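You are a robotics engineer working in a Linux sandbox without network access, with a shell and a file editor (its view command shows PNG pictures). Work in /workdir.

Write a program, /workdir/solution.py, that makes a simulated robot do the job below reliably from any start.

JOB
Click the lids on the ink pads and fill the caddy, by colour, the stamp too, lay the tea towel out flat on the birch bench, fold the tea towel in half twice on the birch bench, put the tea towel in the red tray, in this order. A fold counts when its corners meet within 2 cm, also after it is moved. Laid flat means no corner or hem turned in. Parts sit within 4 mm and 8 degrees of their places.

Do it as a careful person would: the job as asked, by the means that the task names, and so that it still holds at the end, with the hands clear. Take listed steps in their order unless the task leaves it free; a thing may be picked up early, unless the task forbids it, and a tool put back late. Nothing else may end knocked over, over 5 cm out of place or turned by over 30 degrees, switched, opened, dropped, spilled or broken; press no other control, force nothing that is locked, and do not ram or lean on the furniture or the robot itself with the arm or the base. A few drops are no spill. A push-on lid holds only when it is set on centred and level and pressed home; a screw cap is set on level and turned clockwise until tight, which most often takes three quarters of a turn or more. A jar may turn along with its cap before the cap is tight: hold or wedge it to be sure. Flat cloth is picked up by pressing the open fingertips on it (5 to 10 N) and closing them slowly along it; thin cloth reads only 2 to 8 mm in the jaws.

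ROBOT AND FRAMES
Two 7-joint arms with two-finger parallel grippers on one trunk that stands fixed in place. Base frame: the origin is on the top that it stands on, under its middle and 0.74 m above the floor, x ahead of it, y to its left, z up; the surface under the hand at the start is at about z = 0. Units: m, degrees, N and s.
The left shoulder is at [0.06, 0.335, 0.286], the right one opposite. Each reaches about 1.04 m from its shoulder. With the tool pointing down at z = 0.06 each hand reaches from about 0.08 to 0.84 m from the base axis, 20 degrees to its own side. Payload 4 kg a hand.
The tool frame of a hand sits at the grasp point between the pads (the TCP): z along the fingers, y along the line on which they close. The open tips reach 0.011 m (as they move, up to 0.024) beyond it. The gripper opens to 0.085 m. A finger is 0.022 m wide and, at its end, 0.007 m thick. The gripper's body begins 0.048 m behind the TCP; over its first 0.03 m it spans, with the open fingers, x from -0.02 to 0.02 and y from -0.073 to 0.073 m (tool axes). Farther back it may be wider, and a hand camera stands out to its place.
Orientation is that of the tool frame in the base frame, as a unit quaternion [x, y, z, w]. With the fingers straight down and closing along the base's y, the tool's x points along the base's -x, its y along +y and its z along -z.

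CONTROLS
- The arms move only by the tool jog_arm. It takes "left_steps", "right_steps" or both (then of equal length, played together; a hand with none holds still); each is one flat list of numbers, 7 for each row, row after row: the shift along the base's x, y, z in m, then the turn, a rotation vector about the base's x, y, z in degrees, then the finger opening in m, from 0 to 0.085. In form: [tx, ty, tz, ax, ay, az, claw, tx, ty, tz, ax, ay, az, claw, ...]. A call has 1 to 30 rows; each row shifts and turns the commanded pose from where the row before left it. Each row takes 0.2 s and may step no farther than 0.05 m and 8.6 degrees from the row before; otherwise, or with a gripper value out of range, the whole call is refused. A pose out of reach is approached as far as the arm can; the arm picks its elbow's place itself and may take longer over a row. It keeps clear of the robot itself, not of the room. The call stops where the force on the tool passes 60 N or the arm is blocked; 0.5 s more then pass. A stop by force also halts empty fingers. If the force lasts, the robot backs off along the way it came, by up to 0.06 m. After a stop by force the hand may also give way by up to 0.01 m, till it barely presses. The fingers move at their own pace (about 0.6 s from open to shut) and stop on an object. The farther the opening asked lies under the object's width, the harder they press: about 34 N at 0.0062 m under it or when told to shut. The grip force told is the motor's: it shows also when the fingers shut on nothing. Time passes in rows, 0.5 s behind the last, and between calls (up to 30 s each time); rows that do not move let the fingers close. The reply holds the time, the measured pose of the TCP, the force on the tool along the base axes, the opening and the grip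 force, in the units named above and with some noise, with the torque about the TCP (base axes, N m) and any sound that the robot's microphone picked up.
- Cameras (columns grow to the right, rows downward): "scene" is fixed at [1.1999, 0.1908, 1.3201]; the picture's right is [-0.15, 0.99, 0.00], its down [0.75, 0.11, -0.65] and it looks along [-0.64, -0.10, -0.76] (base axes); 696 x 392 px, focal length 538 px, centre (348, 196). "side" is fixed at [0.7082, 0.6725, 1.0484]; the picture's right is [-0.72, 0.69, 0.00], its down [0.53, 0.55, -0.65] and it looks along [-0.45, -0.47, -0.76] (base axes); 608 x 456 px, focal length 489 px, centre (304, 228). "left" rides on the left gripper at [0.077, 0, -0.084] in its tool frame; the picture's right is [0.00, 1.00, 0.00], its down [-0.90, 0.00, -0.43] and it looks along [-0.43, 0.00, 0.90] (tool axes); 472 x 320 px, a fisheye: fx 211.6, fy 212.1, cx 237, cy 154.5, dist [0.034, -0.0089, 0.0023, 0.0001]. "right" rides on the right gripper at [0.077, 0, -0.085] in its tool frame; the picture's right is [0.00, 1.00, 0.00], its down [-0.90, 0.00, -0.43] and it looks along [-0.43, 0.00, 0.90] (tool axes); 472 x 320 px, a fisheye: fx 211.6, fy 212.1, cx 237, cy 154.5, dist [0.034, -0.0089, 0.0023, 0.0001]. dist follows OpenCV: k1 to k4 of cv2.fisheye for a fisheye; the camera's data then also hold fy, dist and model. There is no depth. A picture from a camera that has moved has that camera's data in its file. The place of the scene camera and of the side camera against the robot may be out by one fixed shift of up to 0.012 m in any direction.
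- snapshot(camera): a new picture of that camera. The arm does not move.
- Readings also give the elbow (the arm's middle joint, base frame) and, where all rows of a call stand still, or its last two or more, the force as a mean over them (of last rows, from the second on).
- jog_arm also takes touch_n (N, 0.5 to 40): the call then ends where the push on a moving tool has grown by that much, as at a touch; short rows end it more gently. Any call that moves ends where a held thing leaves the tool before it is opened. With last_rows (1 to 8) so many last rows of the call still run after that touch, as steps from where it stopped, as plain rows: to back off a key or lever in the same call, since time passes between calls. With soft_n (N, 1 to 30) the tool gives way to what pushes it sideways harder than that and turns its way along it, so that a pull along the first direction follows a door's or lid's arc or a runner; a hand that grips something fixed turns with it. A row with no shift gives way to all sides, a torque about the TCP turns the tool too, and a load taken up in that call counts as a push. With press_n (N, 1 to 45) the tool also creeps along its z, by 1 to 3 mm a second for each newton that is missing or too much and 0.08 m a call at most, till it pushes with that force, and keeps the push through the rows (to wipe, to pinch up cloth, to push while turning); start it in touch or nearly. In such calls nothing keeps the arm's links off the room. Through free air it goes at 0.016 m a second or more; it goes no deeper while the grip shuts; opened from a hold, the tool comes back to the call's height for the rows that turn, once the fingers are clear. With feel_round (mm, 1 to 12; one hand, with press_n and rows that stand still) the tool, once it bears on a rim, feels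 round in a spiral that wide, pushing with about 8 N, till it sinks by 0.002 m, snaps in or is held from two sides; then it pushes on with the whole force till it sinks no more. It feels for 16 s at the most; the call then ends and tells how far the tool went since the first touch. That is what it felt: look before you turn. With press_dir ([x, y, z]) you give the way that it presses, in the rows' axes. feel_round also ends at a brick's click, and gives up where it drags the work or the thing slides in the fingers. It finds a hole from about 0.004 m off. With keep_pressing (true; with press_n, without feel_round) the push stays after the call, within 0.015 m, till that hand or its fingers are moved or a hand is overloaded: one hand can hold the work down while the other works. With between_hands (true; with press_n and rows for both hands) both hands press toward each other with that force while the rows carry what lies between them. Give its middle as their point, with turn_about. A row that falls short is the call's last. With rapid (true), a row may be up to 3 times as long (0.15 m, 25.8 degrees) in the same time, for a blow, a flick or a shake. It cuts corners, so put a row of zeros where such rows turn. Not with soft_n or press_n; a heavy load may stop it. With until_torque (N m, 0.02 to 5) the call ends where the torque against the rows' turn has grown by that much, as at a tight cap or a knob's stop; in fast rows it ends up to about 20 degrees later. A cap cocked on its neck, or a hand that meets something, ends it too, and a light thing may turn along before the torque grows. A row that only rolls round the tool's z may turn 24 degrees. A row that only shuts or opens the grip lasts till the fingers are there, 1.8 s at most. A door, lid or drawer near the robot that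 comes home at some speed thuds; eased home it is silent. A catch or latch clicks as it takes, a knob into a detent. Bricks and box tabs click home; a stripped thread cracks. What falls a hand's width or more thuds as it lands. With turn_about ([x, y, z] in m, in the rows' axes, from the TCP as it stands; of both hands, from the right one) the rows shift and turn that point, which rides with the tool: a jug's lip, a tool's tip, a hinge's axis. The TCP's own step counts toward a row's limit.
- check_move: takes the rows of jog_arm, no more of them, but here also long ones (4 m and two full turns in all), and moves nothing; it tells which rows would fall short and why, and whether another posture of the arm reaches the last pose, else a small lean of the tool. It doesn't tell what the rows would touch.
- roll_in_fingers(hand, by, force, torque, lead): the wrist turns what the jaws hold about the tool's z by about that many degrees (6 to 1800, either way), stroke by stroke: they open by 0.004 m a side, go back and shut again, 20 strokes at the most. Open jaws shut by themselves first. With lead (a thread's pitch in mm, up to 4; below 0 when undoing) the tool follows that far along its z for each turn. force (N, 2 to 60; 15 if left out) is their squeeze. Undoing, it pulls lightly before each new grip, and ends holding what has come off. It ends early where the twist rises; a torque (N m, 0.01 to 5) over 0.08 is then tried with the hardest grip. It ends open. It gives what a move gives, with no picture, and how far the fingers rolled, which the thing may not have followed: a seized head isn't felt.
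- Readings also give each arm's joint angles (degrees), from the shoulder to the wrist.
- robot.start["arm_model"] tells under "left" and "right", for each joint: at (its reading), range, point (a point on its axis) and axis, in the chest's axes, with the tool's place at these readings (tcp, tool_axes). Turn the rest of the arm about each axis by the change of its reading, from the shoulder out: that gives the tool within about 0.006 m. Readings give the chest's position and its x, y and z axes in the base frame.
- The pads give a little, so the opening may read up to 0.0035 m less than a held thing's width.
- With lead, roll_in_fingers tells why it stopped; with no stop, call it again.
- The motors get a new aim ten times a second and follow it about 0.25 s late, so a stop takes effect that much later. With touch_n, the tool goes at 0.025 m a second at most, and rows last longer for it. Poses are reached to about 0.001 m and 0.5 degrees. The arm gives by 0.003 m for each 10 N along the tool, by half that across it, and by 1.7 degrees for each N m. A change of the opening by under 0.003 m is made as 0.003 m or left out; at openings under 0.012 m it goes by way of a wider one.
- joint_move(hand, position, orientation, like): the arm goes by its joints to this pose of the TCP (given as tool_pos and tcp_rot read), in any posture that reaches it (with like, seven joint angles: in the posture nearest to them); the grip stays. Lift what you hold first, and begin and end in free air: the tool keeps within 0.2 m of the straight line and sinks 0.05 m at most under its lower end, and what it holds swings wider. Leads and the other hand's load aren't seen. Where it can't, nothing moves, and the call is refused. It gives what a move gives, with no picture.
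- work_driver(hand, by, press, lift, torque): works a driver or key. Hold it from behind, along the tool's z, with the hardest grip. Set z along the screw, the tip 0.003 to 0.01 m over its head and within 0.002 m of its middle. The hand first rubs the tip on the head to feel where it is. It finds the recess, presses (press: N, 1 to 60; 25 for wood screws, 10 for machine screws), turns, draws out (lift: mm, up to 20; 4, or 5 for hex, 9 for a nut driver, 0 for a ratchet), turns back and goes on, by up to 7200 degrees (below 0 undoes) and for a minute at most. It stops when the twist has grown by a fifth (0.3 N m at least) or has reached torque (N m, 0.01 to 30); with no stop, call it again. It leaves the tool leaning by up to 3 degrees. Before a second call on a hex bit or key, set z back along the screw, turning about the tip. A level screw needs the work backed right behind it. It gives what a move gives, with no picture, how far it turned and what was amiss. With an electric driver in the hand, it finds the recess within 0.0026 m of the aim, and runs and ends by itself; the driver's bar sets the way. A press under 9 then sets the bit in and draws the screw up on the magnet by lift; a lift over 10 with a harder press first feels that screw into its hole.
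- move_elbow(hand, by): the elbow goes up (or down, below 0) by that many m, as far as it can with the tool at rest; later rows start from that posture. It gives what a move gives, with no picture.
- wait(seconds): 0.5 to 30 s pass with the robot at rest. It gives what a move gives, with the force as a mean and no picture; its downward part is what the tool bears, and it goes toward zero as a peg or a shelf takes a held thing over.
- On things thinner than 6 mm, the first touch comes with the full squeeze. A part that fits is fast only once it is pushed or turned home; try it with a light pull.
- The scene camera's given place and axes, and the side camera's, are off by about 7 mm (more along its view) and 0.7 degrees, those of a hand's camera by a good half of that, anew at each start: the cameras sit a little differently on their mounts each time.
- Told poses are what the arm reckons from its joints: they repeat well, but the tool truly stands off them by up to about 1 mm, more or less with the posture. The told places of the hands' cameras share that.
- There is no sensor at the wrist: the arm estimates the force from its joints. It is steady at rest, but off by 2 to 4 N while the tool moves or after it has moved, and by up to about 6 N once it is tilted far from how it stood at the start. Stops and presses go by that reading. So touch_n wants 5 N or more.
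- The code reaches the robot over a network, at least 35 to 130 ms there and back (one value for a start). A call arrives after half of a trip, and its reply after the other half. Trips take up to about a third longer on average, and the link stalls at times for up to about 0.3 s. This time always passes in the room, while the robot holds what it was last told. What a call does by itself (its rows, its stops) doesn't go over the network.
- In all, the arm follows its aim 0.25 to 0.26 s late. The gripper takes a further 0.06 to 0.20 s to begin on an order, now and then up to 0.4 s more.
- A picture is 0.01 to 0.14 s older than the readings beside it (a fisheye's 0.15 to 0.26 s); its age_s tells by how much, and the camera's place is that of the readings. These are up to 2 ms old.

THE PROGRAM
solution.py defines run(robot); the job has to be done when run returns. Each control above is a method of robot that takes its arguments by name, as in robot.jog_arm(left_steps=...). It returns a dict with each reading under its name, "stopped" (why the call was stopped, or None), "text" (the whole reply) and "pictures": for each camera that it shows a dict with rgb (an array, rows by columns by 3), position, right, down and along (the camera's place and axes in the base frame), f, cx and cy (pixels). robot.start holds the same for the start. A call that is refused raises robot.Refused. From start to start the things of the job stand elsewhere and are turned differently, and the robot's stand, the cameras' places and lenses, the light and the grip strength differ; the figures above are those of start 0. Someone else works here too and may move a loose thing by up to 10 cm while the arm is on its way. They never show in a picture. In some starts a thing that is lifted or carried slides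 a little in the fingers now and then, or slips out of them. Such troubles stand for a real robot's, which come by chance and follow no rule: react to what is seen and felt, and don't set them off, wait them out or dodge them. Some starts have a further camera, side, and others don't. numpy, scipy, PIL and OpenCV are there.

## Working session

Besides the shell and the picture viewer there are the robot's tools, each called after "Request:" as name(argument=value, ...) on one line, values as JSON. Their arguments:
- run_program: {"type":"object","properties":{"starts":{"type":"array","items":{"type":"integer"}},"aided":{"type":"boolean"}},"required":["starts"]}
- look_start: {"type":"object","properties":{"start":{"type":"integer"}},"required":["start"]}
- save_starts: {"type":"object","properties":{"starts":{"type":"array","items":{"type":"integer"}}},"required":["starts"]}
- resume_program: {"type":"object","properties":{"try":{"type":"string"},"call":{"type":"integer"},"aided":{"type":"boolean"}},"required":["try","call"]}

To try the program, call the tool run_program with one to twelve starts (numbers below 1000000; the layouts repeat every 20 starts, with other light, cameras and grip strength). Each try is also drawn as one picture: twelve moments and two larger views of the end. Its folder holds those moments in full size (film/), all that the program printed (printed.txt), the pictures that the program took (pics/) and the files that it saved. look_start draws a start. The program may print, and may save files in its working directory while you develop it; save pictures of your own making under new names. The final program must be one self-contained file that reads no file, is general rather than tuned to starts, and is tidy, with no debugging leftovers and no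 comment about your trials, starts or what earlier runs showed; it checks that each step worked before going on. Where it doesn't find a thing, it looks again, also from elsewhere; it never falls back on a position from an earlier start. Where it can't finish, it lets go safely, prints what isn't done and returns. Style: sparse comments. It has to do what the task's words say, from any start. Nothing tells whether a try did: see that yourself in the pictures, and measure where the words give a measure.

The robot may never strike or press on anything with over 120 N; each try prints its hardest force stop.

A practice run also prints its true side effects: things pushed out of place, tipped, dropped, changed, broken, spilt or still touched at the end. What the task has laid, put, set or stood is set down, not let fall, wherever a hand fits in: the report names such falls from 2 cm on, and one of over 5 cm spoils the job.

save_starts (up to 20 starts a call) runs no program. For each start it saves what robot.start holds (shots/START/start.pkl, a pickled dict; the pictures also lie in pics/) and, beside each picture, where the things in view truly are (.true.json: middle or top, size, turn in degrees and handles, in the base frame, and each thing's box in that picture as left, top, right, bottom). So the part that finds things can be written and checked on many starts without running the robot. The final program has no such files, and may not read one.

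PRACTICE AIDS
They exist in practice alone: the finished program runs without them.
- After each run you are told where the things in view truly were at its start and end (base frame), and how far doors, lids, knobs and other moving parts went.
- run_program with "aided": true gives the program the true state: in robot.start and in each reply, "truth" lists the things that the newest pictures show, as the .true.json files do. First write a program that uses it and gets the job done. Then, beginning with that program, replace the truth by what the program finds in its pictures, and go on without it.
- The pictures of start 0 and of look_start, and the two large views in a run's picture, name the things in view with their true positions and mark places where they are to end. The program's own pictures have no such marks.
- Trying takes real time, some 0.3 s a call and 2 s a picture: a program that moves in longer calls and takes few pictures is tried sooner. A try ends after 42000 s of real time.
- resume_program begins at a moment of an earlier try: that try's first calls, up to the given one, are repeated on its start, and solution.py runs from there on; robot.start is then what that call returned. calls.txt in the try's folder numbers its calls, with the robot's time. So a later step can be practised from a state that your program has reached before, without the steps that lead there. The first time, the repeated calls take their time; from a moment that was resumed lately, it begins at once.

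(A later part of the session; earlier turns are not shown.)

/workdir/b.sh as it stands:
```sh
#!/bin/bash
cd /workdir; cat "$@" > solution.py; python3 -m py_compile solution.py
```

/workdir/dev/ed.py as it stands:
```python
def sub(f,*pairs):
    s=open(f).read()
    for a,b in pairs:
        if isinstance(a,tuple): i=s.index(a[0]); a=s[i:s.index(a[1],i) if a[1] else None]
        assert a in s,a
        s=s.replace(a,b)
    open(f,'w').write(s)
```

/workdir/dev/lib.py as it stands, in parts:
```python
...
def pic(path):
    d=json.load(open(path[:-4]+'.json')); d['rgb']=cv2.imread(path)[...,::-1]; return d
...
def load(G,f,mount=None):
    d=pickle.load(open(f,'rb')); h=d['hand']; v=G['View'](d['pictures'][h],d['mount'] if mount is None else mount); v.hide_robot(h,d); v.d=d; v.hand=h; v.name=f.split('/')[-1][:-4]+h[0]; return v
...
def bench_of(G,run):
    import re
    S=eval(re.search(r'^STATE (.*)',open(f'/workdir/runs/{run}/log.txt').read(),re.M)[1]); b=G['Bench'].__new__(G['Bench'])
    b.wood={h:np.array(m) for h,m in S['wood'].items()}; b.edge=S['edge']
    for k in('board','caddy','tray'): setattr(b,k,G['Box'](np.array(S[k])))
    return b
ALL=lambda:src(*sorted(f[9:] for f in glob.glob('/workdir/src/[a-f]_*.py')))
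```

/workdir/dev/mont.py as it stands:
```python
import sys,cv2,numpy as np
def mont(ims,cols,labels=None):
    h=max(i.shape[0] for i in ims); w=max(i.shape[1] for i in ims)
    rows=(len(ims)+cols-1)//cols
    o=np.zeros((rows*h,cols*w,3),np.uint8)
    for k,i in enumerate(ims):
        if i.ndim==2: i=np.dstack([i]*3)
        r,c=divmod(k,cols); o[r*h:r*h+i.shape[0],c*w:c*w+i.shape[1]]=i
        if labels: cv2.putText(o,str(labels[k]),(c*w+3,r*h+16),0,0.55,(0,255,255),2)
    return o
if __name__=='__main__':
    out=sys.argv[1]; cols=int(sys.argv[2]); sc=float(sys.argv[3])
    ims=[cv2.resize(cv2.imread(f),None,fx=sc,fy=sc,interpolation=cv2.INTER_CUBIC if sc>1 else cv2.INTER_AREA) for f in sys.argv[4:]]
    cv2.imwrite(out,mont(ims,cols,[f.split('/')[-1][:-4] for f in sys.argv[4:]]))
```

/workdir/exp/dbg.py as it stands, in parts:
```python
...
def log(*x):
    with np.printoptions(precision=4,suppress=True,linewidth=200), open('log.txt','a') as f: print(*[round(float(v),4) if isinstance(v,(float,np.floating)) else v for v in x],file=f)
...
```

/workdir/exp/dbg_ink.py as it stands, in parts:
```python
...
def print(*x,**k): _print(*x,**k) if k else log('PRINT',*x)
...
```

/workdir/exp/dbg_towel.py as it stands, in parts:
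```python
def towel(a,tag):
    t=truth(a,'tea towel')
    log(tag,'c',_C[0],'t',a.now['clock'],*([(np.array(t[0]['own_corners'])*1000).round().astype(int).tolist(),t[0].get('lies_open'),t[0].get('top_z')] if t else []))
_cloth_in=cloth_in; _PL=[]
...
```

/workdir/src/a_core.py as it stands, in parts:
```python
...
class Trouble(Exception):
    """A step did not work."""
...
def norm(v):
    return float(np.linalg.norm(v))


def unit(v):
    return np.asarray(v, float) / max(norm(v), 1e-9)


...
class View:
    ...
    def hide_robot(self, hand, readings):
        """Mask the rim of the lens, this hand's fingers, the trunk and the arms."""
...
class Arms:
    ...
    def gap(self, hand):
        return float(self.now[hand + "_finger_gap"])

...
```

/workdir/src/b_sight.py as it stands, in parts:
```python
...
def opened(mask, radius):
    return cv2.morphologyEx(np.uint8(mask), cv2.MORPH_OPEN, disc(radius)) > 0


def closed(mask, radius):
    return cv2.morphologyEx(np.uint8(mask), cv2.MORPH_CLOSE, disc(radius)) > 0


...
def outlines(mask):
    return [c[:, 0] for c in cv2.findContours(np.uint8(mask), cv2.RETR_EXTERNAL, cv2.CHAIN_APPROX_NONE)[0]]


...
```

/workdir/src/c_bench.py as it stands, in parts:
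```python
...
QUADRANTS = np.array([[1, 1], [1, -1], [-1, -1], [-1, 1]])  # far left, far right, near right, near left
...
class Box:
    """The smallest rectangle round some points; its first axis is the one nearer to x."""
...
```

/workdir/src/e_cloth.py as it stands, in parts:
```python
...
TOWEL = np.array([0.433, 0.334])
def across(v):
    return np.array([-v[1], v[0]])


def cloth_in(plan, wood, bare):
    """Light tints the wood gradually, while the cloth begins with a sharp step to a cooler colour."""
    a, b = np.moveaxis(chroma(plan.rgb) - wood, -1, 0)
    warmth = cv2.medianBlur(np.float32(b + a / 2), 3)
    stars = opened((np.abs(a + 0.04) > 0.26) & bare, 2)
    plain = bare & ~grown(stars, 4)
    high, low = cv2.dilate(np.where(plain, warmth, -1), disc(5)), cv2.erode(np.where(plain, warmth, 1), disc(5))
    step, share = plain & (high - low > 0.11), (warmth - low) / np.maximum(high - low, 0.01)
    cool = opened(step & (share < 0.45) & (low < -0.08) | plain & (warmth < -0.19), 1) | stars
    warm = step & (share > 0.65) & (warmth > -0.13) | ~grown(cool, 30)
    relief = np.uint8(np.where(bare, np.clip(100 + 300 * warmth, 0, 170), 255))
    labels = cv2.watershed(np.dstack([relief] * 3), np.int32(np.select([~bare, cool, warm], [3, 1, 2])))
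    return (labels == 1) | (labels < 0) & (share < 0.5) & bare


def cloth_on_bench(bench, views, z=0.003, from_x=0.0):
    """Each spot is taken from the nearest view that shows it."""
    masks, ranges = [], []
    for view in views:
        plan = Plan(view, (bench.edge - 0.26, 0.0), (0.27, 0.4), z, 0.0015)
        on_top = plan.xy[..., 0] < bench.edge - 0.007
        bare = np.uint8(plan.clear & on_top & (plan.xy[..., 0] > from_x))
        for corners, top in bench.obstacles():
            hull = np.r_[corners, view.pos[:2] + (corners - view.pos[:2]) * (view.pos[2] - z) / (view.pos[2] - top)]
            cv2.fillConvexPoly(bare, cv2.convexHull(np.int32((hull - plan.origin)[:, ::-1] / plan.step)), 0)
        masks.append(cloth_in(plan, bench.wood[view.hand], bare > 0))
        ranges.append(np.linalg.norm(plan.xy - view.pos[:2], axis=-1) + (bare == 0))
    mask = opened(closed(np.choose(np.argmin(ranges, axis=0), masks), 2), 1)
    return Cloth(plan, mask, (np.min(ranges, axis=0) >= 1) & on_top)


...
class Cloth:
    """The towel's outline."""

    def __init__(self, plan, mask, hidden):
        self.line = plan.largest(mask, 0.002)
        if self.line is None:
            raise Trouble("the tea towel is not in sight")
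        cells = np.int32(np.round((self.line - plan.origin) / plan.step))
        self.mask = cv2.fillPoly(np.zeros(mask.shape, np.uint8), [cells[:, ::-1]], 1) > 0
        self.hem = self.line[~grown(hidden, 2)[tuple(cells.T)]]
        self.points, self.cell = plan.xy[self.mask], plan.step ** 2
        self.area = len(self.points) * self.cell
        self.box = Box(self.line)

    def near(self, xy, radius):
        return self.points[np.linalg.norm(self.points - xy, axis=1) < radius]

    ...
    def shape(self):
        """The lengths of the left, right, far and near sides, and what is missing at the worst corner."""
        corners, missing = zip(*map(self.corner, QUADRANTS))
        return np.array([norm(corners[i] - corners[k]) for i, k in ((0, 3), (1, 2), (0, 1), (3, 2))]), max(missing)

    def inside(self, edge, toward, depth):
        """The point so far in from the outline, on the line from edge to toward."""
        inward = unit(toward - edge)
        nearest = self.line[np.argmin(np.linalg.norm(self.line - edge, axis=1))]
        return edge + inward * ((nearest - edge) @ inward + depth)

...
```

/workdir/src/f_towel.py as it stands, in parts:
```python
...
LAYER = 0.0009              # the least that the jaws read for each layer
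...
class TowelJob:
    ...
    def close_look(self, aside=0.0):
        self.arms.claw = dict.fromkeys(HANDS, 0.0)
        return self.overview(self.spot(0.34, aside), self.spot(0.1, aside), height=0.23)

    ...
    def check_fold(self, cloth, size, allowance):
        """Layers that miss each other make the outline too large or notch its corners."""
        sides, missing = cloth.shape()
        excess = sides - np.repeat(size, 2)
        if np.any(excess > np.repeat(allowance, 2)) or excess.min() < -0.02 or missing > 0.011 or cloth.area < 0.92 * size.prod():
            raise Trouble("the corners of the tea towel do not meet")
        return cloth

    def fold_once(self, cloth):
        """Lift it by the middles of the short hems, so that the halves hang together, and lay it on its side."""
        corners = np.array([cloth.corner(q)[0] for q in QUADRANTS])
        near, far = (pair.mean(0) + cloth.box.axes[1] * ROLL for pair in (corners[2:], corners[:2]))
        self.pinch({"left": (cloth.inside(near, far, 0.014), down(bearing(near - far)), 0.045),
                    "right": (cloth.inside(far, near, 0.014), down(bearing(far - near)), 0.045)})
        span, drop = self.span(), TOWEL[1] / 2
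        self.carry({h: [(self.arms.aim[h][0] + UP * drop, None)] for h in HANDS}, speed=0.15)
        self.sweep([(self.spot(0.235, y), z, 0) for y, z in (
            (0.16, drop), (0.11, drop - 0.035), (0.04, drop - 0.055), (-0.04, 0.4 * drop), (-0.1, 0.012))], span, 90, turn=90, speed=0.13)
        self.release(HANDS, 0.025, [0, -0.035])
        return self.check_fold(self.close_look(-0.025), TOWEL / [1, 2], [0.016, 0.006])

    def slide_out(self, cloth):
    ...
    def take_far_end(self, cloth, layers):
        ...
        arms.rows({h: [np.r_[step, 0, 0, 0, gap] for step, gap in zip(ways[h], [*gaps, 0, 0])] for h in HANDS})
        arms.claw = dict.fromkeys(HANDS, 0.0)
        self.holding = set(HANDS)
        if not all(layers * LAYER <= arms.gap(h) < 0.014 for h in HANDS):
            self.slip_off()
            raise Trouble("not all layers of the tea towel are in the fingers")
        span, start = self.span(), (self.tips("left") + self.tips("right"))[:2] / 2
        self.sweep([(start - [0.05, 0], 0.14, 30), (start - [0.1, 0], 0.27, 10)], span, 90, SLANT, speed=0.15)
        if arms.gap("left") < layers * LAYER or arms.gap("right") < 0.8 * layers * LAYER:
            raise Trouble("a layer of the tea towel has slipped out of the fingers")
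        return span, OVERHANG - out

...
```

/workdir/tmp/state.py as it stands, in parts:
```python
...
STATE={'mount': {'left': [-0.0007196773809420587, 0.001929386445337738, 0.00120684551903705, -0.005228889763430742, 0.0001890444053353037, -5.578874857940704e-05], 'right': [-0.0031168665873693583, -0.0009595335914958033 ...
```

View /workdir/tmp/a.png

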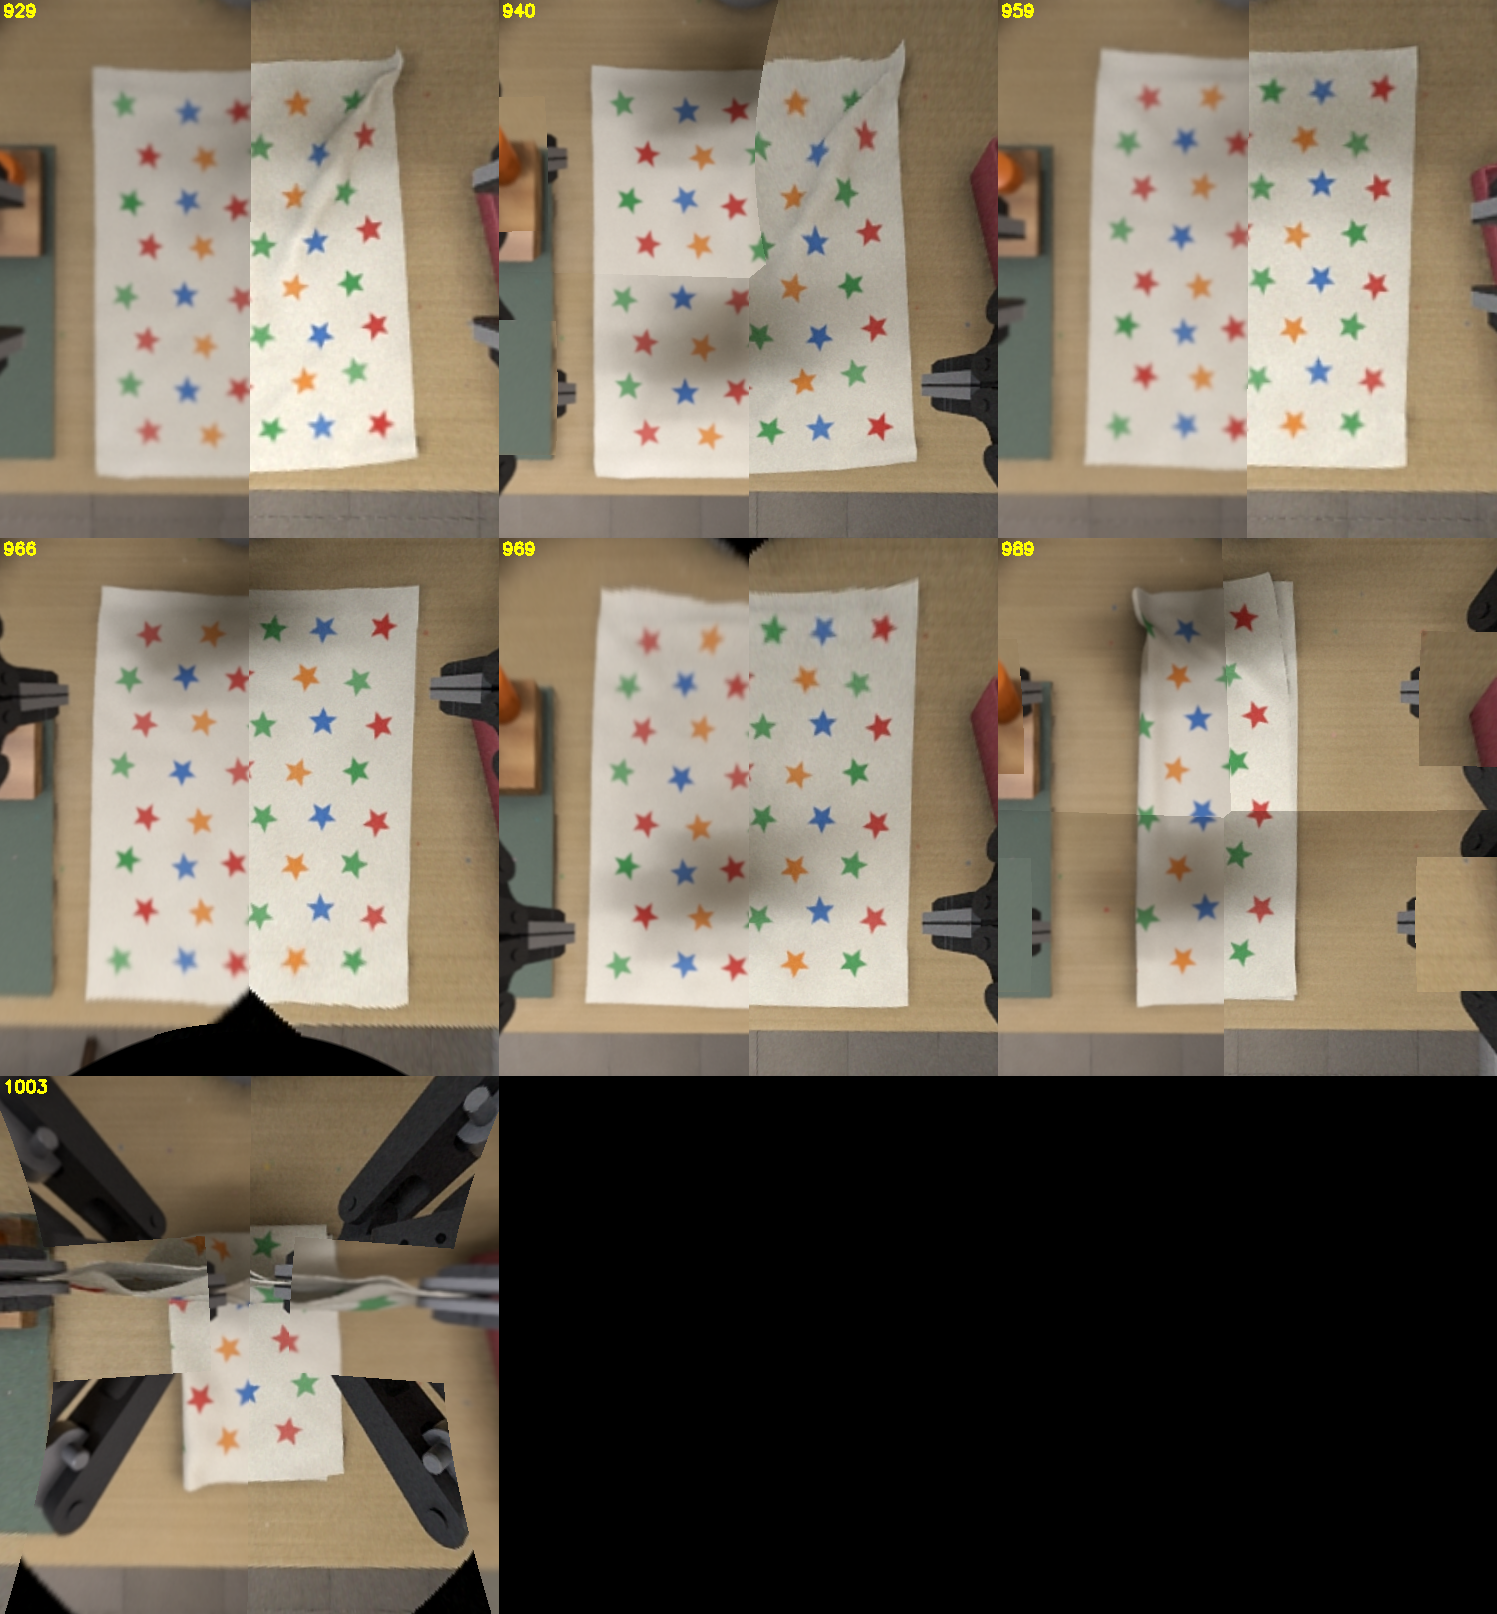

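```bash
cd /workdir && python3 - <<'E'
import sys; sys.path.insert(0,'dev')
from ed import sub
sub('src/e_cloth.py',
('''    """Light tints the wood gradually, while the cloth begins with a sharp step to a cooler colour."""''',
'''    """The cloth and its print. Light tints the wood gradually, while cloth begins with a sharp step to a cooler colour."""'''),
('    return (labels == 1) | (labels < 0) & (share < 0.5) & bare\n','    return (labels == 1) | (labels < 0) & (share < 0.5) & bare, stars\n'),
('''    mask = opened(closed(np.choose(np.argmin(ranges, axis=0), masks), 2), 1)
    return Cloth(plan, mask, (np.min(ranges, axis=0) >= 1) & on_top)
''','''    mask, stars = np.choose(np.argmin(ranges, axis=0), masks)
    return Cloth(plan, opened(closed(mask, 2), 1), (np.min(ranges, axis=0) >= 1) & on_top, outlines(stars))
'''),
('def __init__(self, plan, mask, hidden):','def __init__(self, plan, mask, hidden, stars=()):'),
('''        self.box = Box(self.line)

''','''        self.box = Box(self.line)
        self.stars = [plan.origin + plan.step * line.mean(0)[::-1] for line in stars]

'''),
('''    def inside(self, edge''','''    def stars_at(self, quadrant, radius):
        """Where the print lies as seen from that corner."""
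        corner = self.corner(quadrant)[0]
        along = unit(self.corner(quadrant * [-1, 1])[0] - corner)
        return [(star - corner) @ np.c_[along, across(along)] for star in self.stars if norm(star - corner) < radius]

    def inside(self, edge'''))
E
cat > dev/top.py <<'E'
import sys,os,re; sys.path.insert(0,'dev')
from lib import *
G=ALL(); Q=G['QUADRANTS']
for d in sorted(sum([glob.glob('runs/'+a) for a in sys.argv[1:]],[])):
    L=open(d+'/log.txt').read()
    if 'STATE' not in L or 'EDGE' not in L: continue
    b=bench_of(G,d[5:]); b.edge=float(re.search(r'EDGE (\S+)',L)[1])
    ns=sorted(int(f[-8:-4]) for f in glob.glob(d+'/v*.pkl'))
    for m in re.finditer(r'SPREAD True (\d+)',L):
        c=int(m[1]); be=[n for n in ns if n<=c][-5:-1]; af=[n for n in ns if n>c][:4]
        try:
            V0=[load(G,d+'/v%04d.pkl'%n) for n in be]; V1=[load(G,d+'/v%04d.pkl'%n) for n in af]
            c0=G['cloth_on_bench'](b,V0); c1=G['cloth_on_bench'](b,V1)
            T0,T1=[np.array([t for v in V for t in v.d.get('truth',[]) if t['name']=='tea towel'][0]['own_corners'])[:,:2] for V in (V0,V1)]
            out=[]
            for q in Q[[0,3]]:
                s0=min(c0.stars_at(q,0.1),key=np.linalg.norm); sh=min([s-s0 for s in c1.stars_at(q,0.13)],key=np.linalg.norm)
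                top=np.argmax(T0@q); bot=np.argmax(T0@(q*[1,-1]))
                out.append('%s seen %s true %s'%(np.round(s0*1000),np.round(sh*1000*[1,q[0]]),np.round((T1[bot]-T1[top])*q*1000)))
            print(d[5:],c,' | '.join(out),np.round((c1.shape()[0]-np.repeat(G['TOWEL']/[1,2],2))*1000))
        except Exception as e: print(d[5:],c,repr(e))
E
python3 dev/top.py '05[5-9]_*' '060_*' '063_*' | sed 's/\. / /g; s/\.\]/]/g'
```

```text
060_start40 441 [36 34] seen [ 7 -2] true [ 7 -6] | [ 50 -57] seen [-1 -3] true [-5 -1] [ 7 -0 -5  1]
060_start41 389 [45 57] seen [ 0 -1] true [-1 -2] | [ 41 -35] seen [ 4 -1] true [ 4 -6] [ 4  7 -4 -4]
060_start43 331 [43 36] seen [-1 -4] true [ 2 -8] | [ 46 -55] seen [1 1] true [-0 -1] [ 4  9 -6 -4]
060_start45 429 [39 36] seen [24 -1] true [4 7] | [ 43 -54] seen [ 6 -4] true [  1 -75] [-286 -283  -17  -43]
060_start45 578 [45 57] seen [ 2 -3] true [-2 -4] | [ 39 -35] seen [6 5] true [5 9] [ 0 -1 -2 -7]
060_start46 407 [40 32] seen [ 4 -2] true [ 2 -4] | [ 44 -54] seen [ 3 -0] true [-0 -5] [ 6  8 -4 -1]
060_start47 402 [40 35] seen [ 4 -2] true [  1 -18] | [ 45 -53] seen [0 1] true [-3 -6] [ 4  7 -3 -2]
060_start48 461 [40 33] seen [-1  0] true [ 3 -3] | [ 46 -56] seen [3 0] true [ 1 -5] [ 4  9 -2  0]
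060_start48 861 [40 35] seen [ 2 -2] true [12 -8] | [ 49 -55] seen [-1  1] true [-3 -2] [ 5  8 -5 -2]
060_start49 390 [41 34] seen [ 5 -1] true [ 4 -5] | [ 50 -54] seen [-1 -1] true [-4 -5] [ 8  2 -8 -2]
063_start50 372 [47 56] seen [ 2 -1] true [-2 -5] | [ 41 -33] seen [ 2 -3] true [ 2 -5] [ 5 10 -4 -7]
063_start51 381 [41 36] seen [ 3 -1] true [ 2 -5] | [ 45 -56] seen [ 2 -2] true [ 1 -4] [ 5  5 -4 -3]
063_start51 558 [44 56] seen [ 2 -2] true [-6  5] | [ 42 -36] seen [ 6 -2] true [ 6 -8] [  8  -2 -12  -2]
063_start52 369 [41 32] seen [ 1 -0] true [ 1 -6] | [ 44 -54] seen [ 5 -1] true [2 0] [ 4  7 -4 -1]
063_start53 300 [39 35] seen [ 8 -2] true [ 7 -7] | [ 48 -55] seen [ 3 -1] true [-7  0] [ 8  2 -8 -1]
063_start54 367 [38 37] seen [ 3 -4] true [ 2 -5] | [ 47 -57] seen [ 4 -1] true [ 1 -5] [ 7 10 -4 -2]
063_start55 612 [43 56] seen [ 3 -2] true [ 2 -7] | [ 40 -36] seen [ 1 -2] true [-0 -4] [ 1  4 -2 -1]
063_start56 384 [41 35] seen [ 5 -2] true [ 6 -9] | [ 52 -57] seen [-2 -2] true [-4  0] [11  9 -5 -4]
063_start56 580 [44 57] seen [ 3 -2] true [-4 -6] | [ 44 -35] seen [-3 -2] true [ 4 -2] [ 4 13 -3 -6]
063_start57 305 [40 35] seen [ 2 -2] true [ 3 -5] | [ 45 -53] seen [ 2 -0] true [ 2 -5] [ 0  3 -3 -2]
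063_start58 304 [39 35] seen [ 9 -3] true [ 9 -6] | [ 50 -56] seen [ 1 -4] true [-4 -3] [13  5 -7 -8]
063_start59 371 [47 57] seen [ 2 -3] true [ 1 -8] | [ 41 -39] seen [ 2 -4] true [ 4 -9] [ 3  8 -5 -5]
```

```bash
cd /workdir && python3 - <<'E'
import sys; sys.path.insert(0,'dev')
from ed import sub
sub('src/f_towel.py',
('''        return self.check_fold(self.close_look(-0.025), TOWEL / [1, 2], [0.016, 0.006])
''','''        folded = self.check_fold(self.close_look(-0.025), TOWEL / [1, 2], [0.016, 0.006])
        if any(np.any(np.abs(folded.print_shift(cloth, q)) > [0.014, 0.009]) for q in QUADRANTS[[0, 3]]):
            raise Trouble("the upper half of the tea towel falls short of the lower")
        return folded
'''),
('''        if arms.gap("left") < layers * LAYER or arms.gap("right") < 0.8 * layers * LAYER:
''','''        loose = 0.0005 * (layers > 1 and arms.now["left_grasp_force"] < 20)
        if arms.gap("left") < layers * LAYER + loose or arms.gap("right") < 0.8 * layers * LAYER:
'''))
sub('src/e_cloth.py',
(('    def stars_at(','    def inside('),'''    def stars_at(self, quadrant):
        corner = self.corner(quadrant)[0]
        along = unit(self.corner(quadrant * [-1, 1])[0] - corner)
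        return sorted(((star - corner) @ np.c_[along, across(along)] for star in self.stars), key=norm)

    def print_shift(self, before, quadrant):
        """The top layer's hem hardly shows on the one below, but its print does: how far that has left the corner."""
        shifts = [new - old for new in self.stars_at(quadrant) for old in before.stars_at(quadrant)[:1]]
        return min((shift for shift in shifts if norm(shift) < 0.035), key=norm, default=np.zeros(2))

'''),
('self.stars = [plan.origin + plan.step * line.mean(0)[::-1] for line in stars]','self.stars = [plan.origin + plan.step * line.mean(0)[::-1] for line in outlines(stars & self.mask) if len(line) > 20]'),
('on_top, outlines(stars))','on_top, stars)'),('stars=()','stars=False'))
E
cat >> dev/lib.py <<'E'
def look(G,f,mount=np.zeros(6),gap=0.0):
    h=f.split('_')[-1][:-4]; v=G['View'](pic(f),mount); R=G['Rot'].align_vectors(v.told[1:],[[0,1,0],[-.9,0,-.43],[-.43,0,.9]])[0]; o=G['OTHER'][h]
    v.hide_robot(h,{h+'_tool_pos':v.told[0]-R.apply(G['LENS']),h+'_tcp_rot':R.as_quat(),h+'_finger_gap':gap,o+'_tool_pos':[0,0,3],o+'_tcp_rot':[0,1,0,0],o+'_finger_gap':0.085,o+'_elbow':[0,0,4]}); return v
E
cat > dev/top2.py <<'E'
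import sys,os,re; sys.path.insert(0,'dev')
from lib import *
G=ALL(); Q=G['QUADRANTS']; r='064_start103'; b=bench_of(G,r)
S=eval(re.search(r'^STATE (.*)',open(f'runs/{r}/log.txt').read(),re.M)[1])
def C(ns): return G['cloth_on_bench'](b,[look(G,f,np.array(S['mount'][f.split('_')[-1][:-4]])) for n in ns for f in glob.glob(f'runs/{r}/pics/{n}_*.png')])
c0,c1=C([965,966,968,969]),C([985,986,988,989]); print([c1.print_shift(c0,q) for q in Q[[0,3]]],len(c0.stars),len(c1.stars))
E
python3 dev/top2.py; sed -i "s/s0=min(c0.stars_at(q,0.1).*/s0=c0.stars_at(q)[0]; sh=c1.print_shift(c0,q)/" dev/top.py; python3 dev/top.py '063_*' | sed 's/\. / /g; s/\.\]/]/g' | cut -c1-130
```

```text
[array([ 0.0037, -0.0017]), array([ 0.006 , -0.0134])] 39 18
063_start50 372 [47 56] seen [ 2 -1] true [-2 -5] | [ 41 -33] seen [ 2 -3] true [ 2 -5] [ 5 10 -4 -7]
063_start51 381 [41 36] seen [ 3 -1] true [ 2 -5] | [ 45 -56] seen [ 2 -2] true [ 1 -4] [ 5  5 -4 -3]
063_start51 558 [44 56] seen [ 2 -2] true [-6  5] | [ 42 -36] seen [ 6 -2] true [ 6 -8] [  8  -2 -12  -2]
063_start52 369 [41 32] seen [ 1 -0] true [ 1 -6] | [ 44 -54] seen [ 5 -1] true [2 0] [ 4  7 -4 -1]
063_start53 300 [39 35] seen [ 8 -2] true [ 7 -7] | [ 48 -55] seen [ 3 -1] true [-7  0] [ 8  2 -8 -1]
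063_start54 367 [38 37] seen [ 3 -4] true [ 2 -5] | [ 47 -57] seen [ 4 -1] true [ 1 -5] [ 7 10 -4 -2]
063_start55 612 [43 56] seen [ 3 -2] true [ 2 -7] | [ 40 -36] seen [ 1 -2] true [-0 -4] [ 1  4 -2 -1]
063_start56 384 [41 35] seen [ 5 -2] true [ 6 -9] | [ 52 -57] seen [-2 -2] true [-4  0] [11  9 -5 -4]
063_start56 580 [44 57] seen [ 3 -2] true [-4 -6] | [ 44 -35] seen [-3 -2] true [ 4 -2] [ 4 13 -3 -6]
063_start57 305 [40 35] seen [ 2 -2] true [ 3 -5] | [ 45 -53] seen [ 2 -0] true [ 2 -5] [ 0  3 -3 -2]
063_start58 304 [39 35] seen [ 9 -3] true [ 9 -6] | [ 50 -56] seen [ 1 -4] true [-4 -3] [13  5 -7 -8]
063_start59 371 [47 57] seen [ 2 -3] true [ 1 -8] | [ 41 -39] seen [ 2 -4] true [ 4 -9] [ 3  8 -5 -5]
```

```bash
cd /workdir && python3 dev/up.py 064_start101 300 1500 6 both; grep -c "long hem" runs/06[03]_*/printed.txt | tr '\n' ' '
```

```text
39
runs/060_start40/printed.txt:0 runs/060_start41/printed.txt:0 runs/060_start42/printed.txt:0 runs/060_start43/printed.txt:0 runs/060_start44/printed.txt:0 runs/060_start45/printed.txt:0 runs/060_start46/printed.txt:0 runs/060_start47/printed.txt:0 runs/060_start48/printed.txt:0 runs/060_start49/printed.txt:0 runs/063_start50/printed.txt:0 runs/063_start51/printed.txt:0 runs/063_start52/printed.txt:0 runs/063_start53/printed.txt:0 runs/063_start54/printed.txt:0 runs/063_start55/printed.txt:0 runs/063_start56/printed.txt:0 runs/063_start57/printed.txt:0 runs/063_start58/printed.txt:0 runs/063_start59/printed.txt:0 
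```

View /workdir/tmp/a.png

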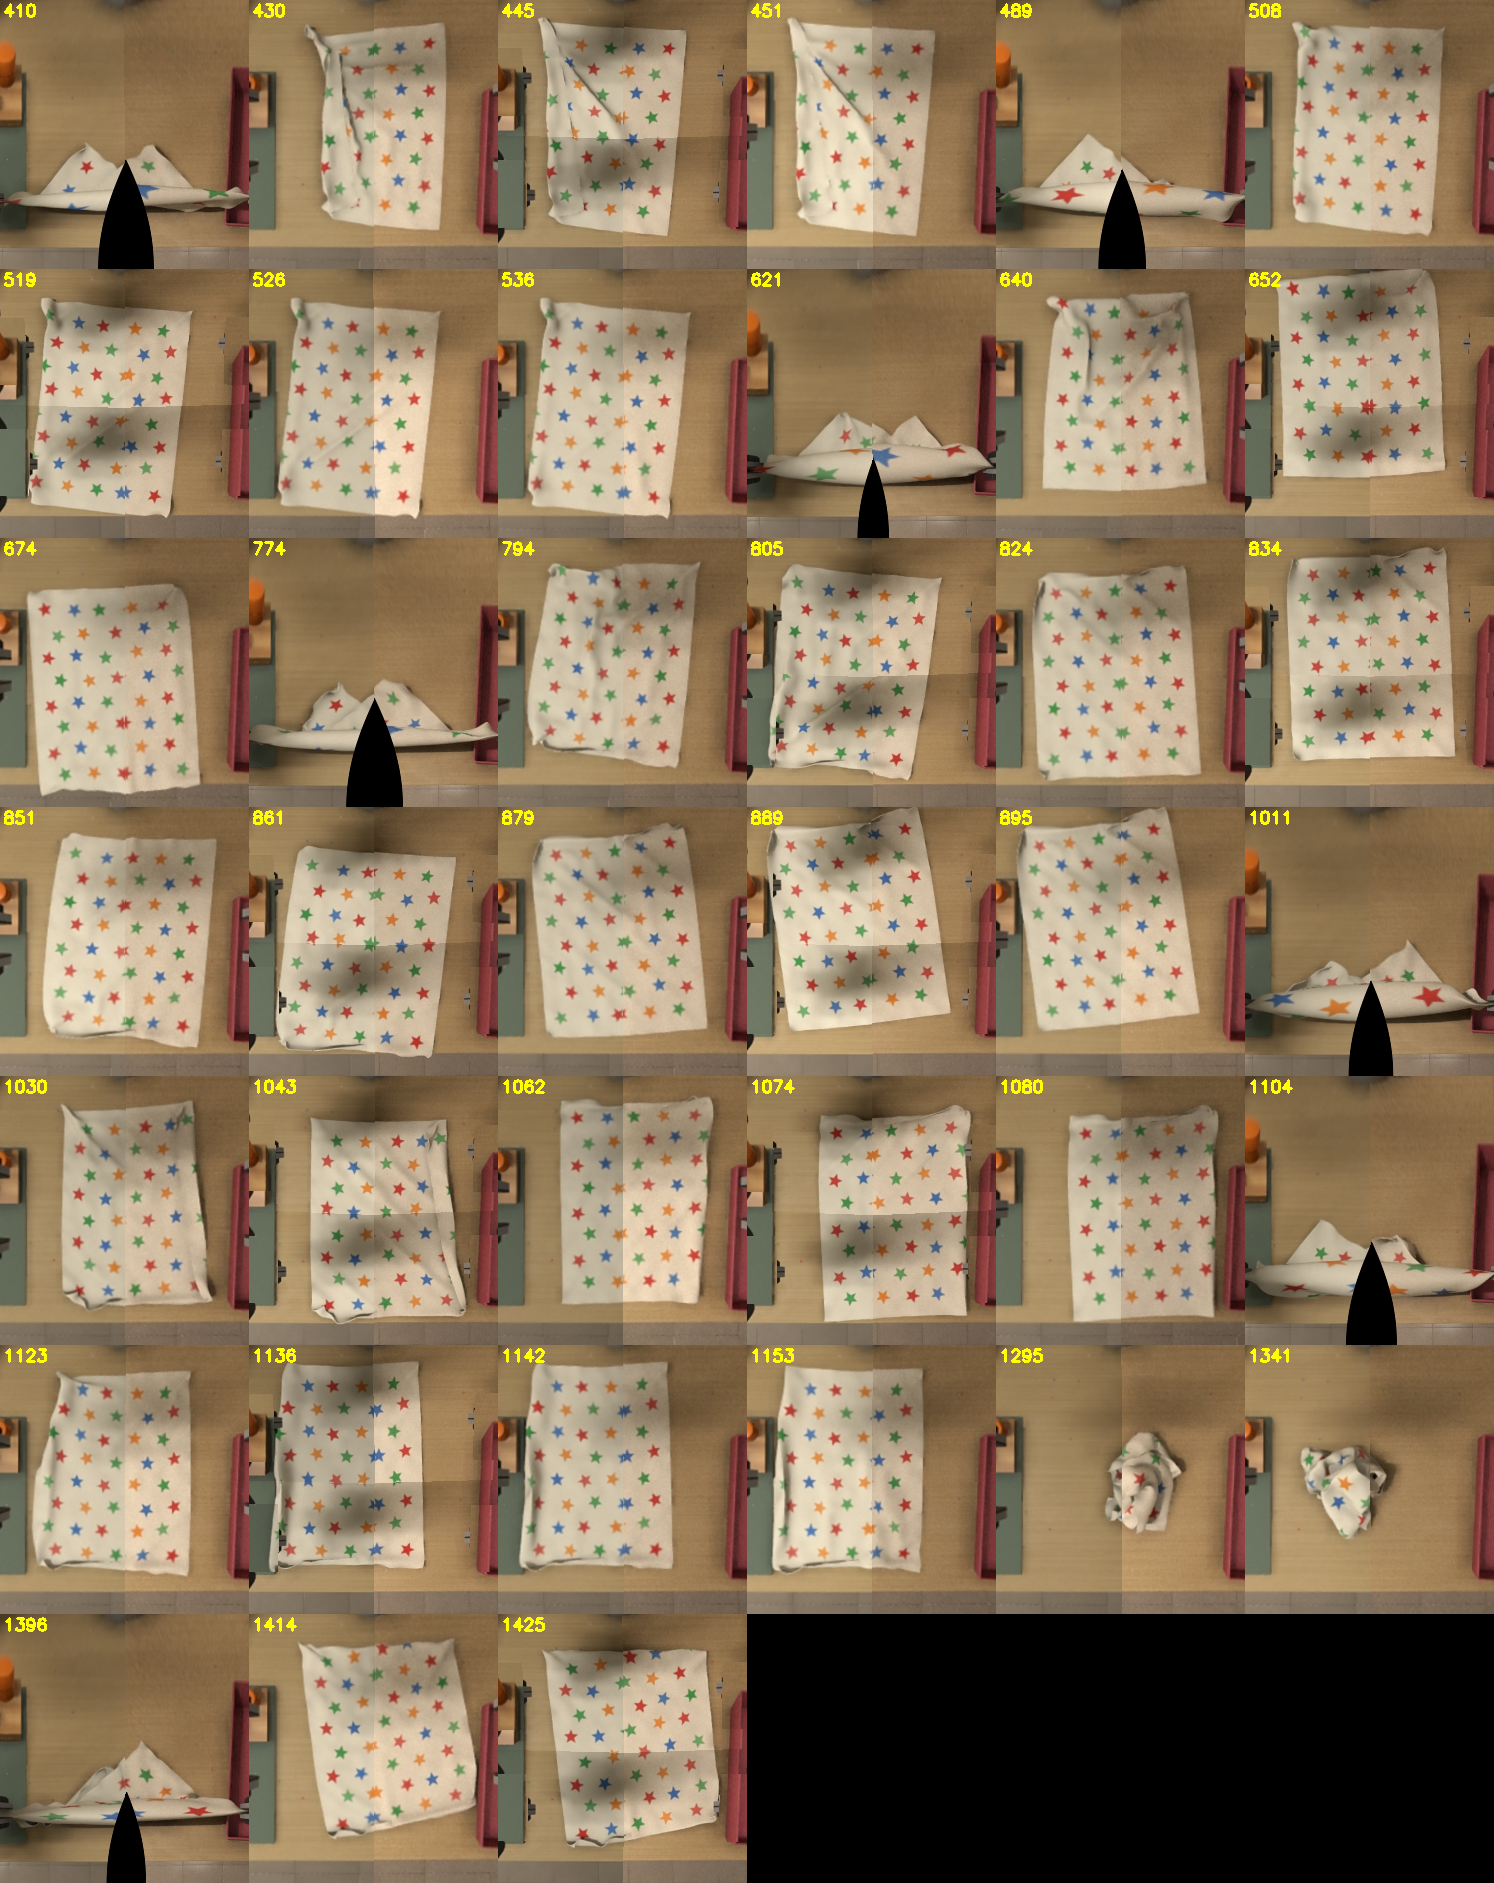

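```bash
cd /workdir && ./b.sh src/*.py && python3 -m pyflakes solution.py 2>&1 | head; grep -n "log(\|truth\|imwrite\|open(" solution.py; cp solution.py exp/final_069.py; df -h /workdir | tail -1
```

```text
python3.13: No module named pyflakes
346:    return -np.diff(np.log(cv2.GaussianBlur(rgb, (0, 0), blur) + 4.0), axis=-1)
468:        return -np.median(np.diff(np.log(10 + sample(view.rgb.mean(-1), view.project(self.place(rings)))), axis=0))
487:    colours = np.log(ndimage.gaussian_filter1d(colours, 1.0, axis=1, mode="nearest") + 10)
836:            rims = cv2.filter2D(np.log(plan.rgb.mean(-1) + 10), -1, outer / outer.sum() - inner / inner.sum())
/dev/vda        252G  6.1G   76G   8% /
```

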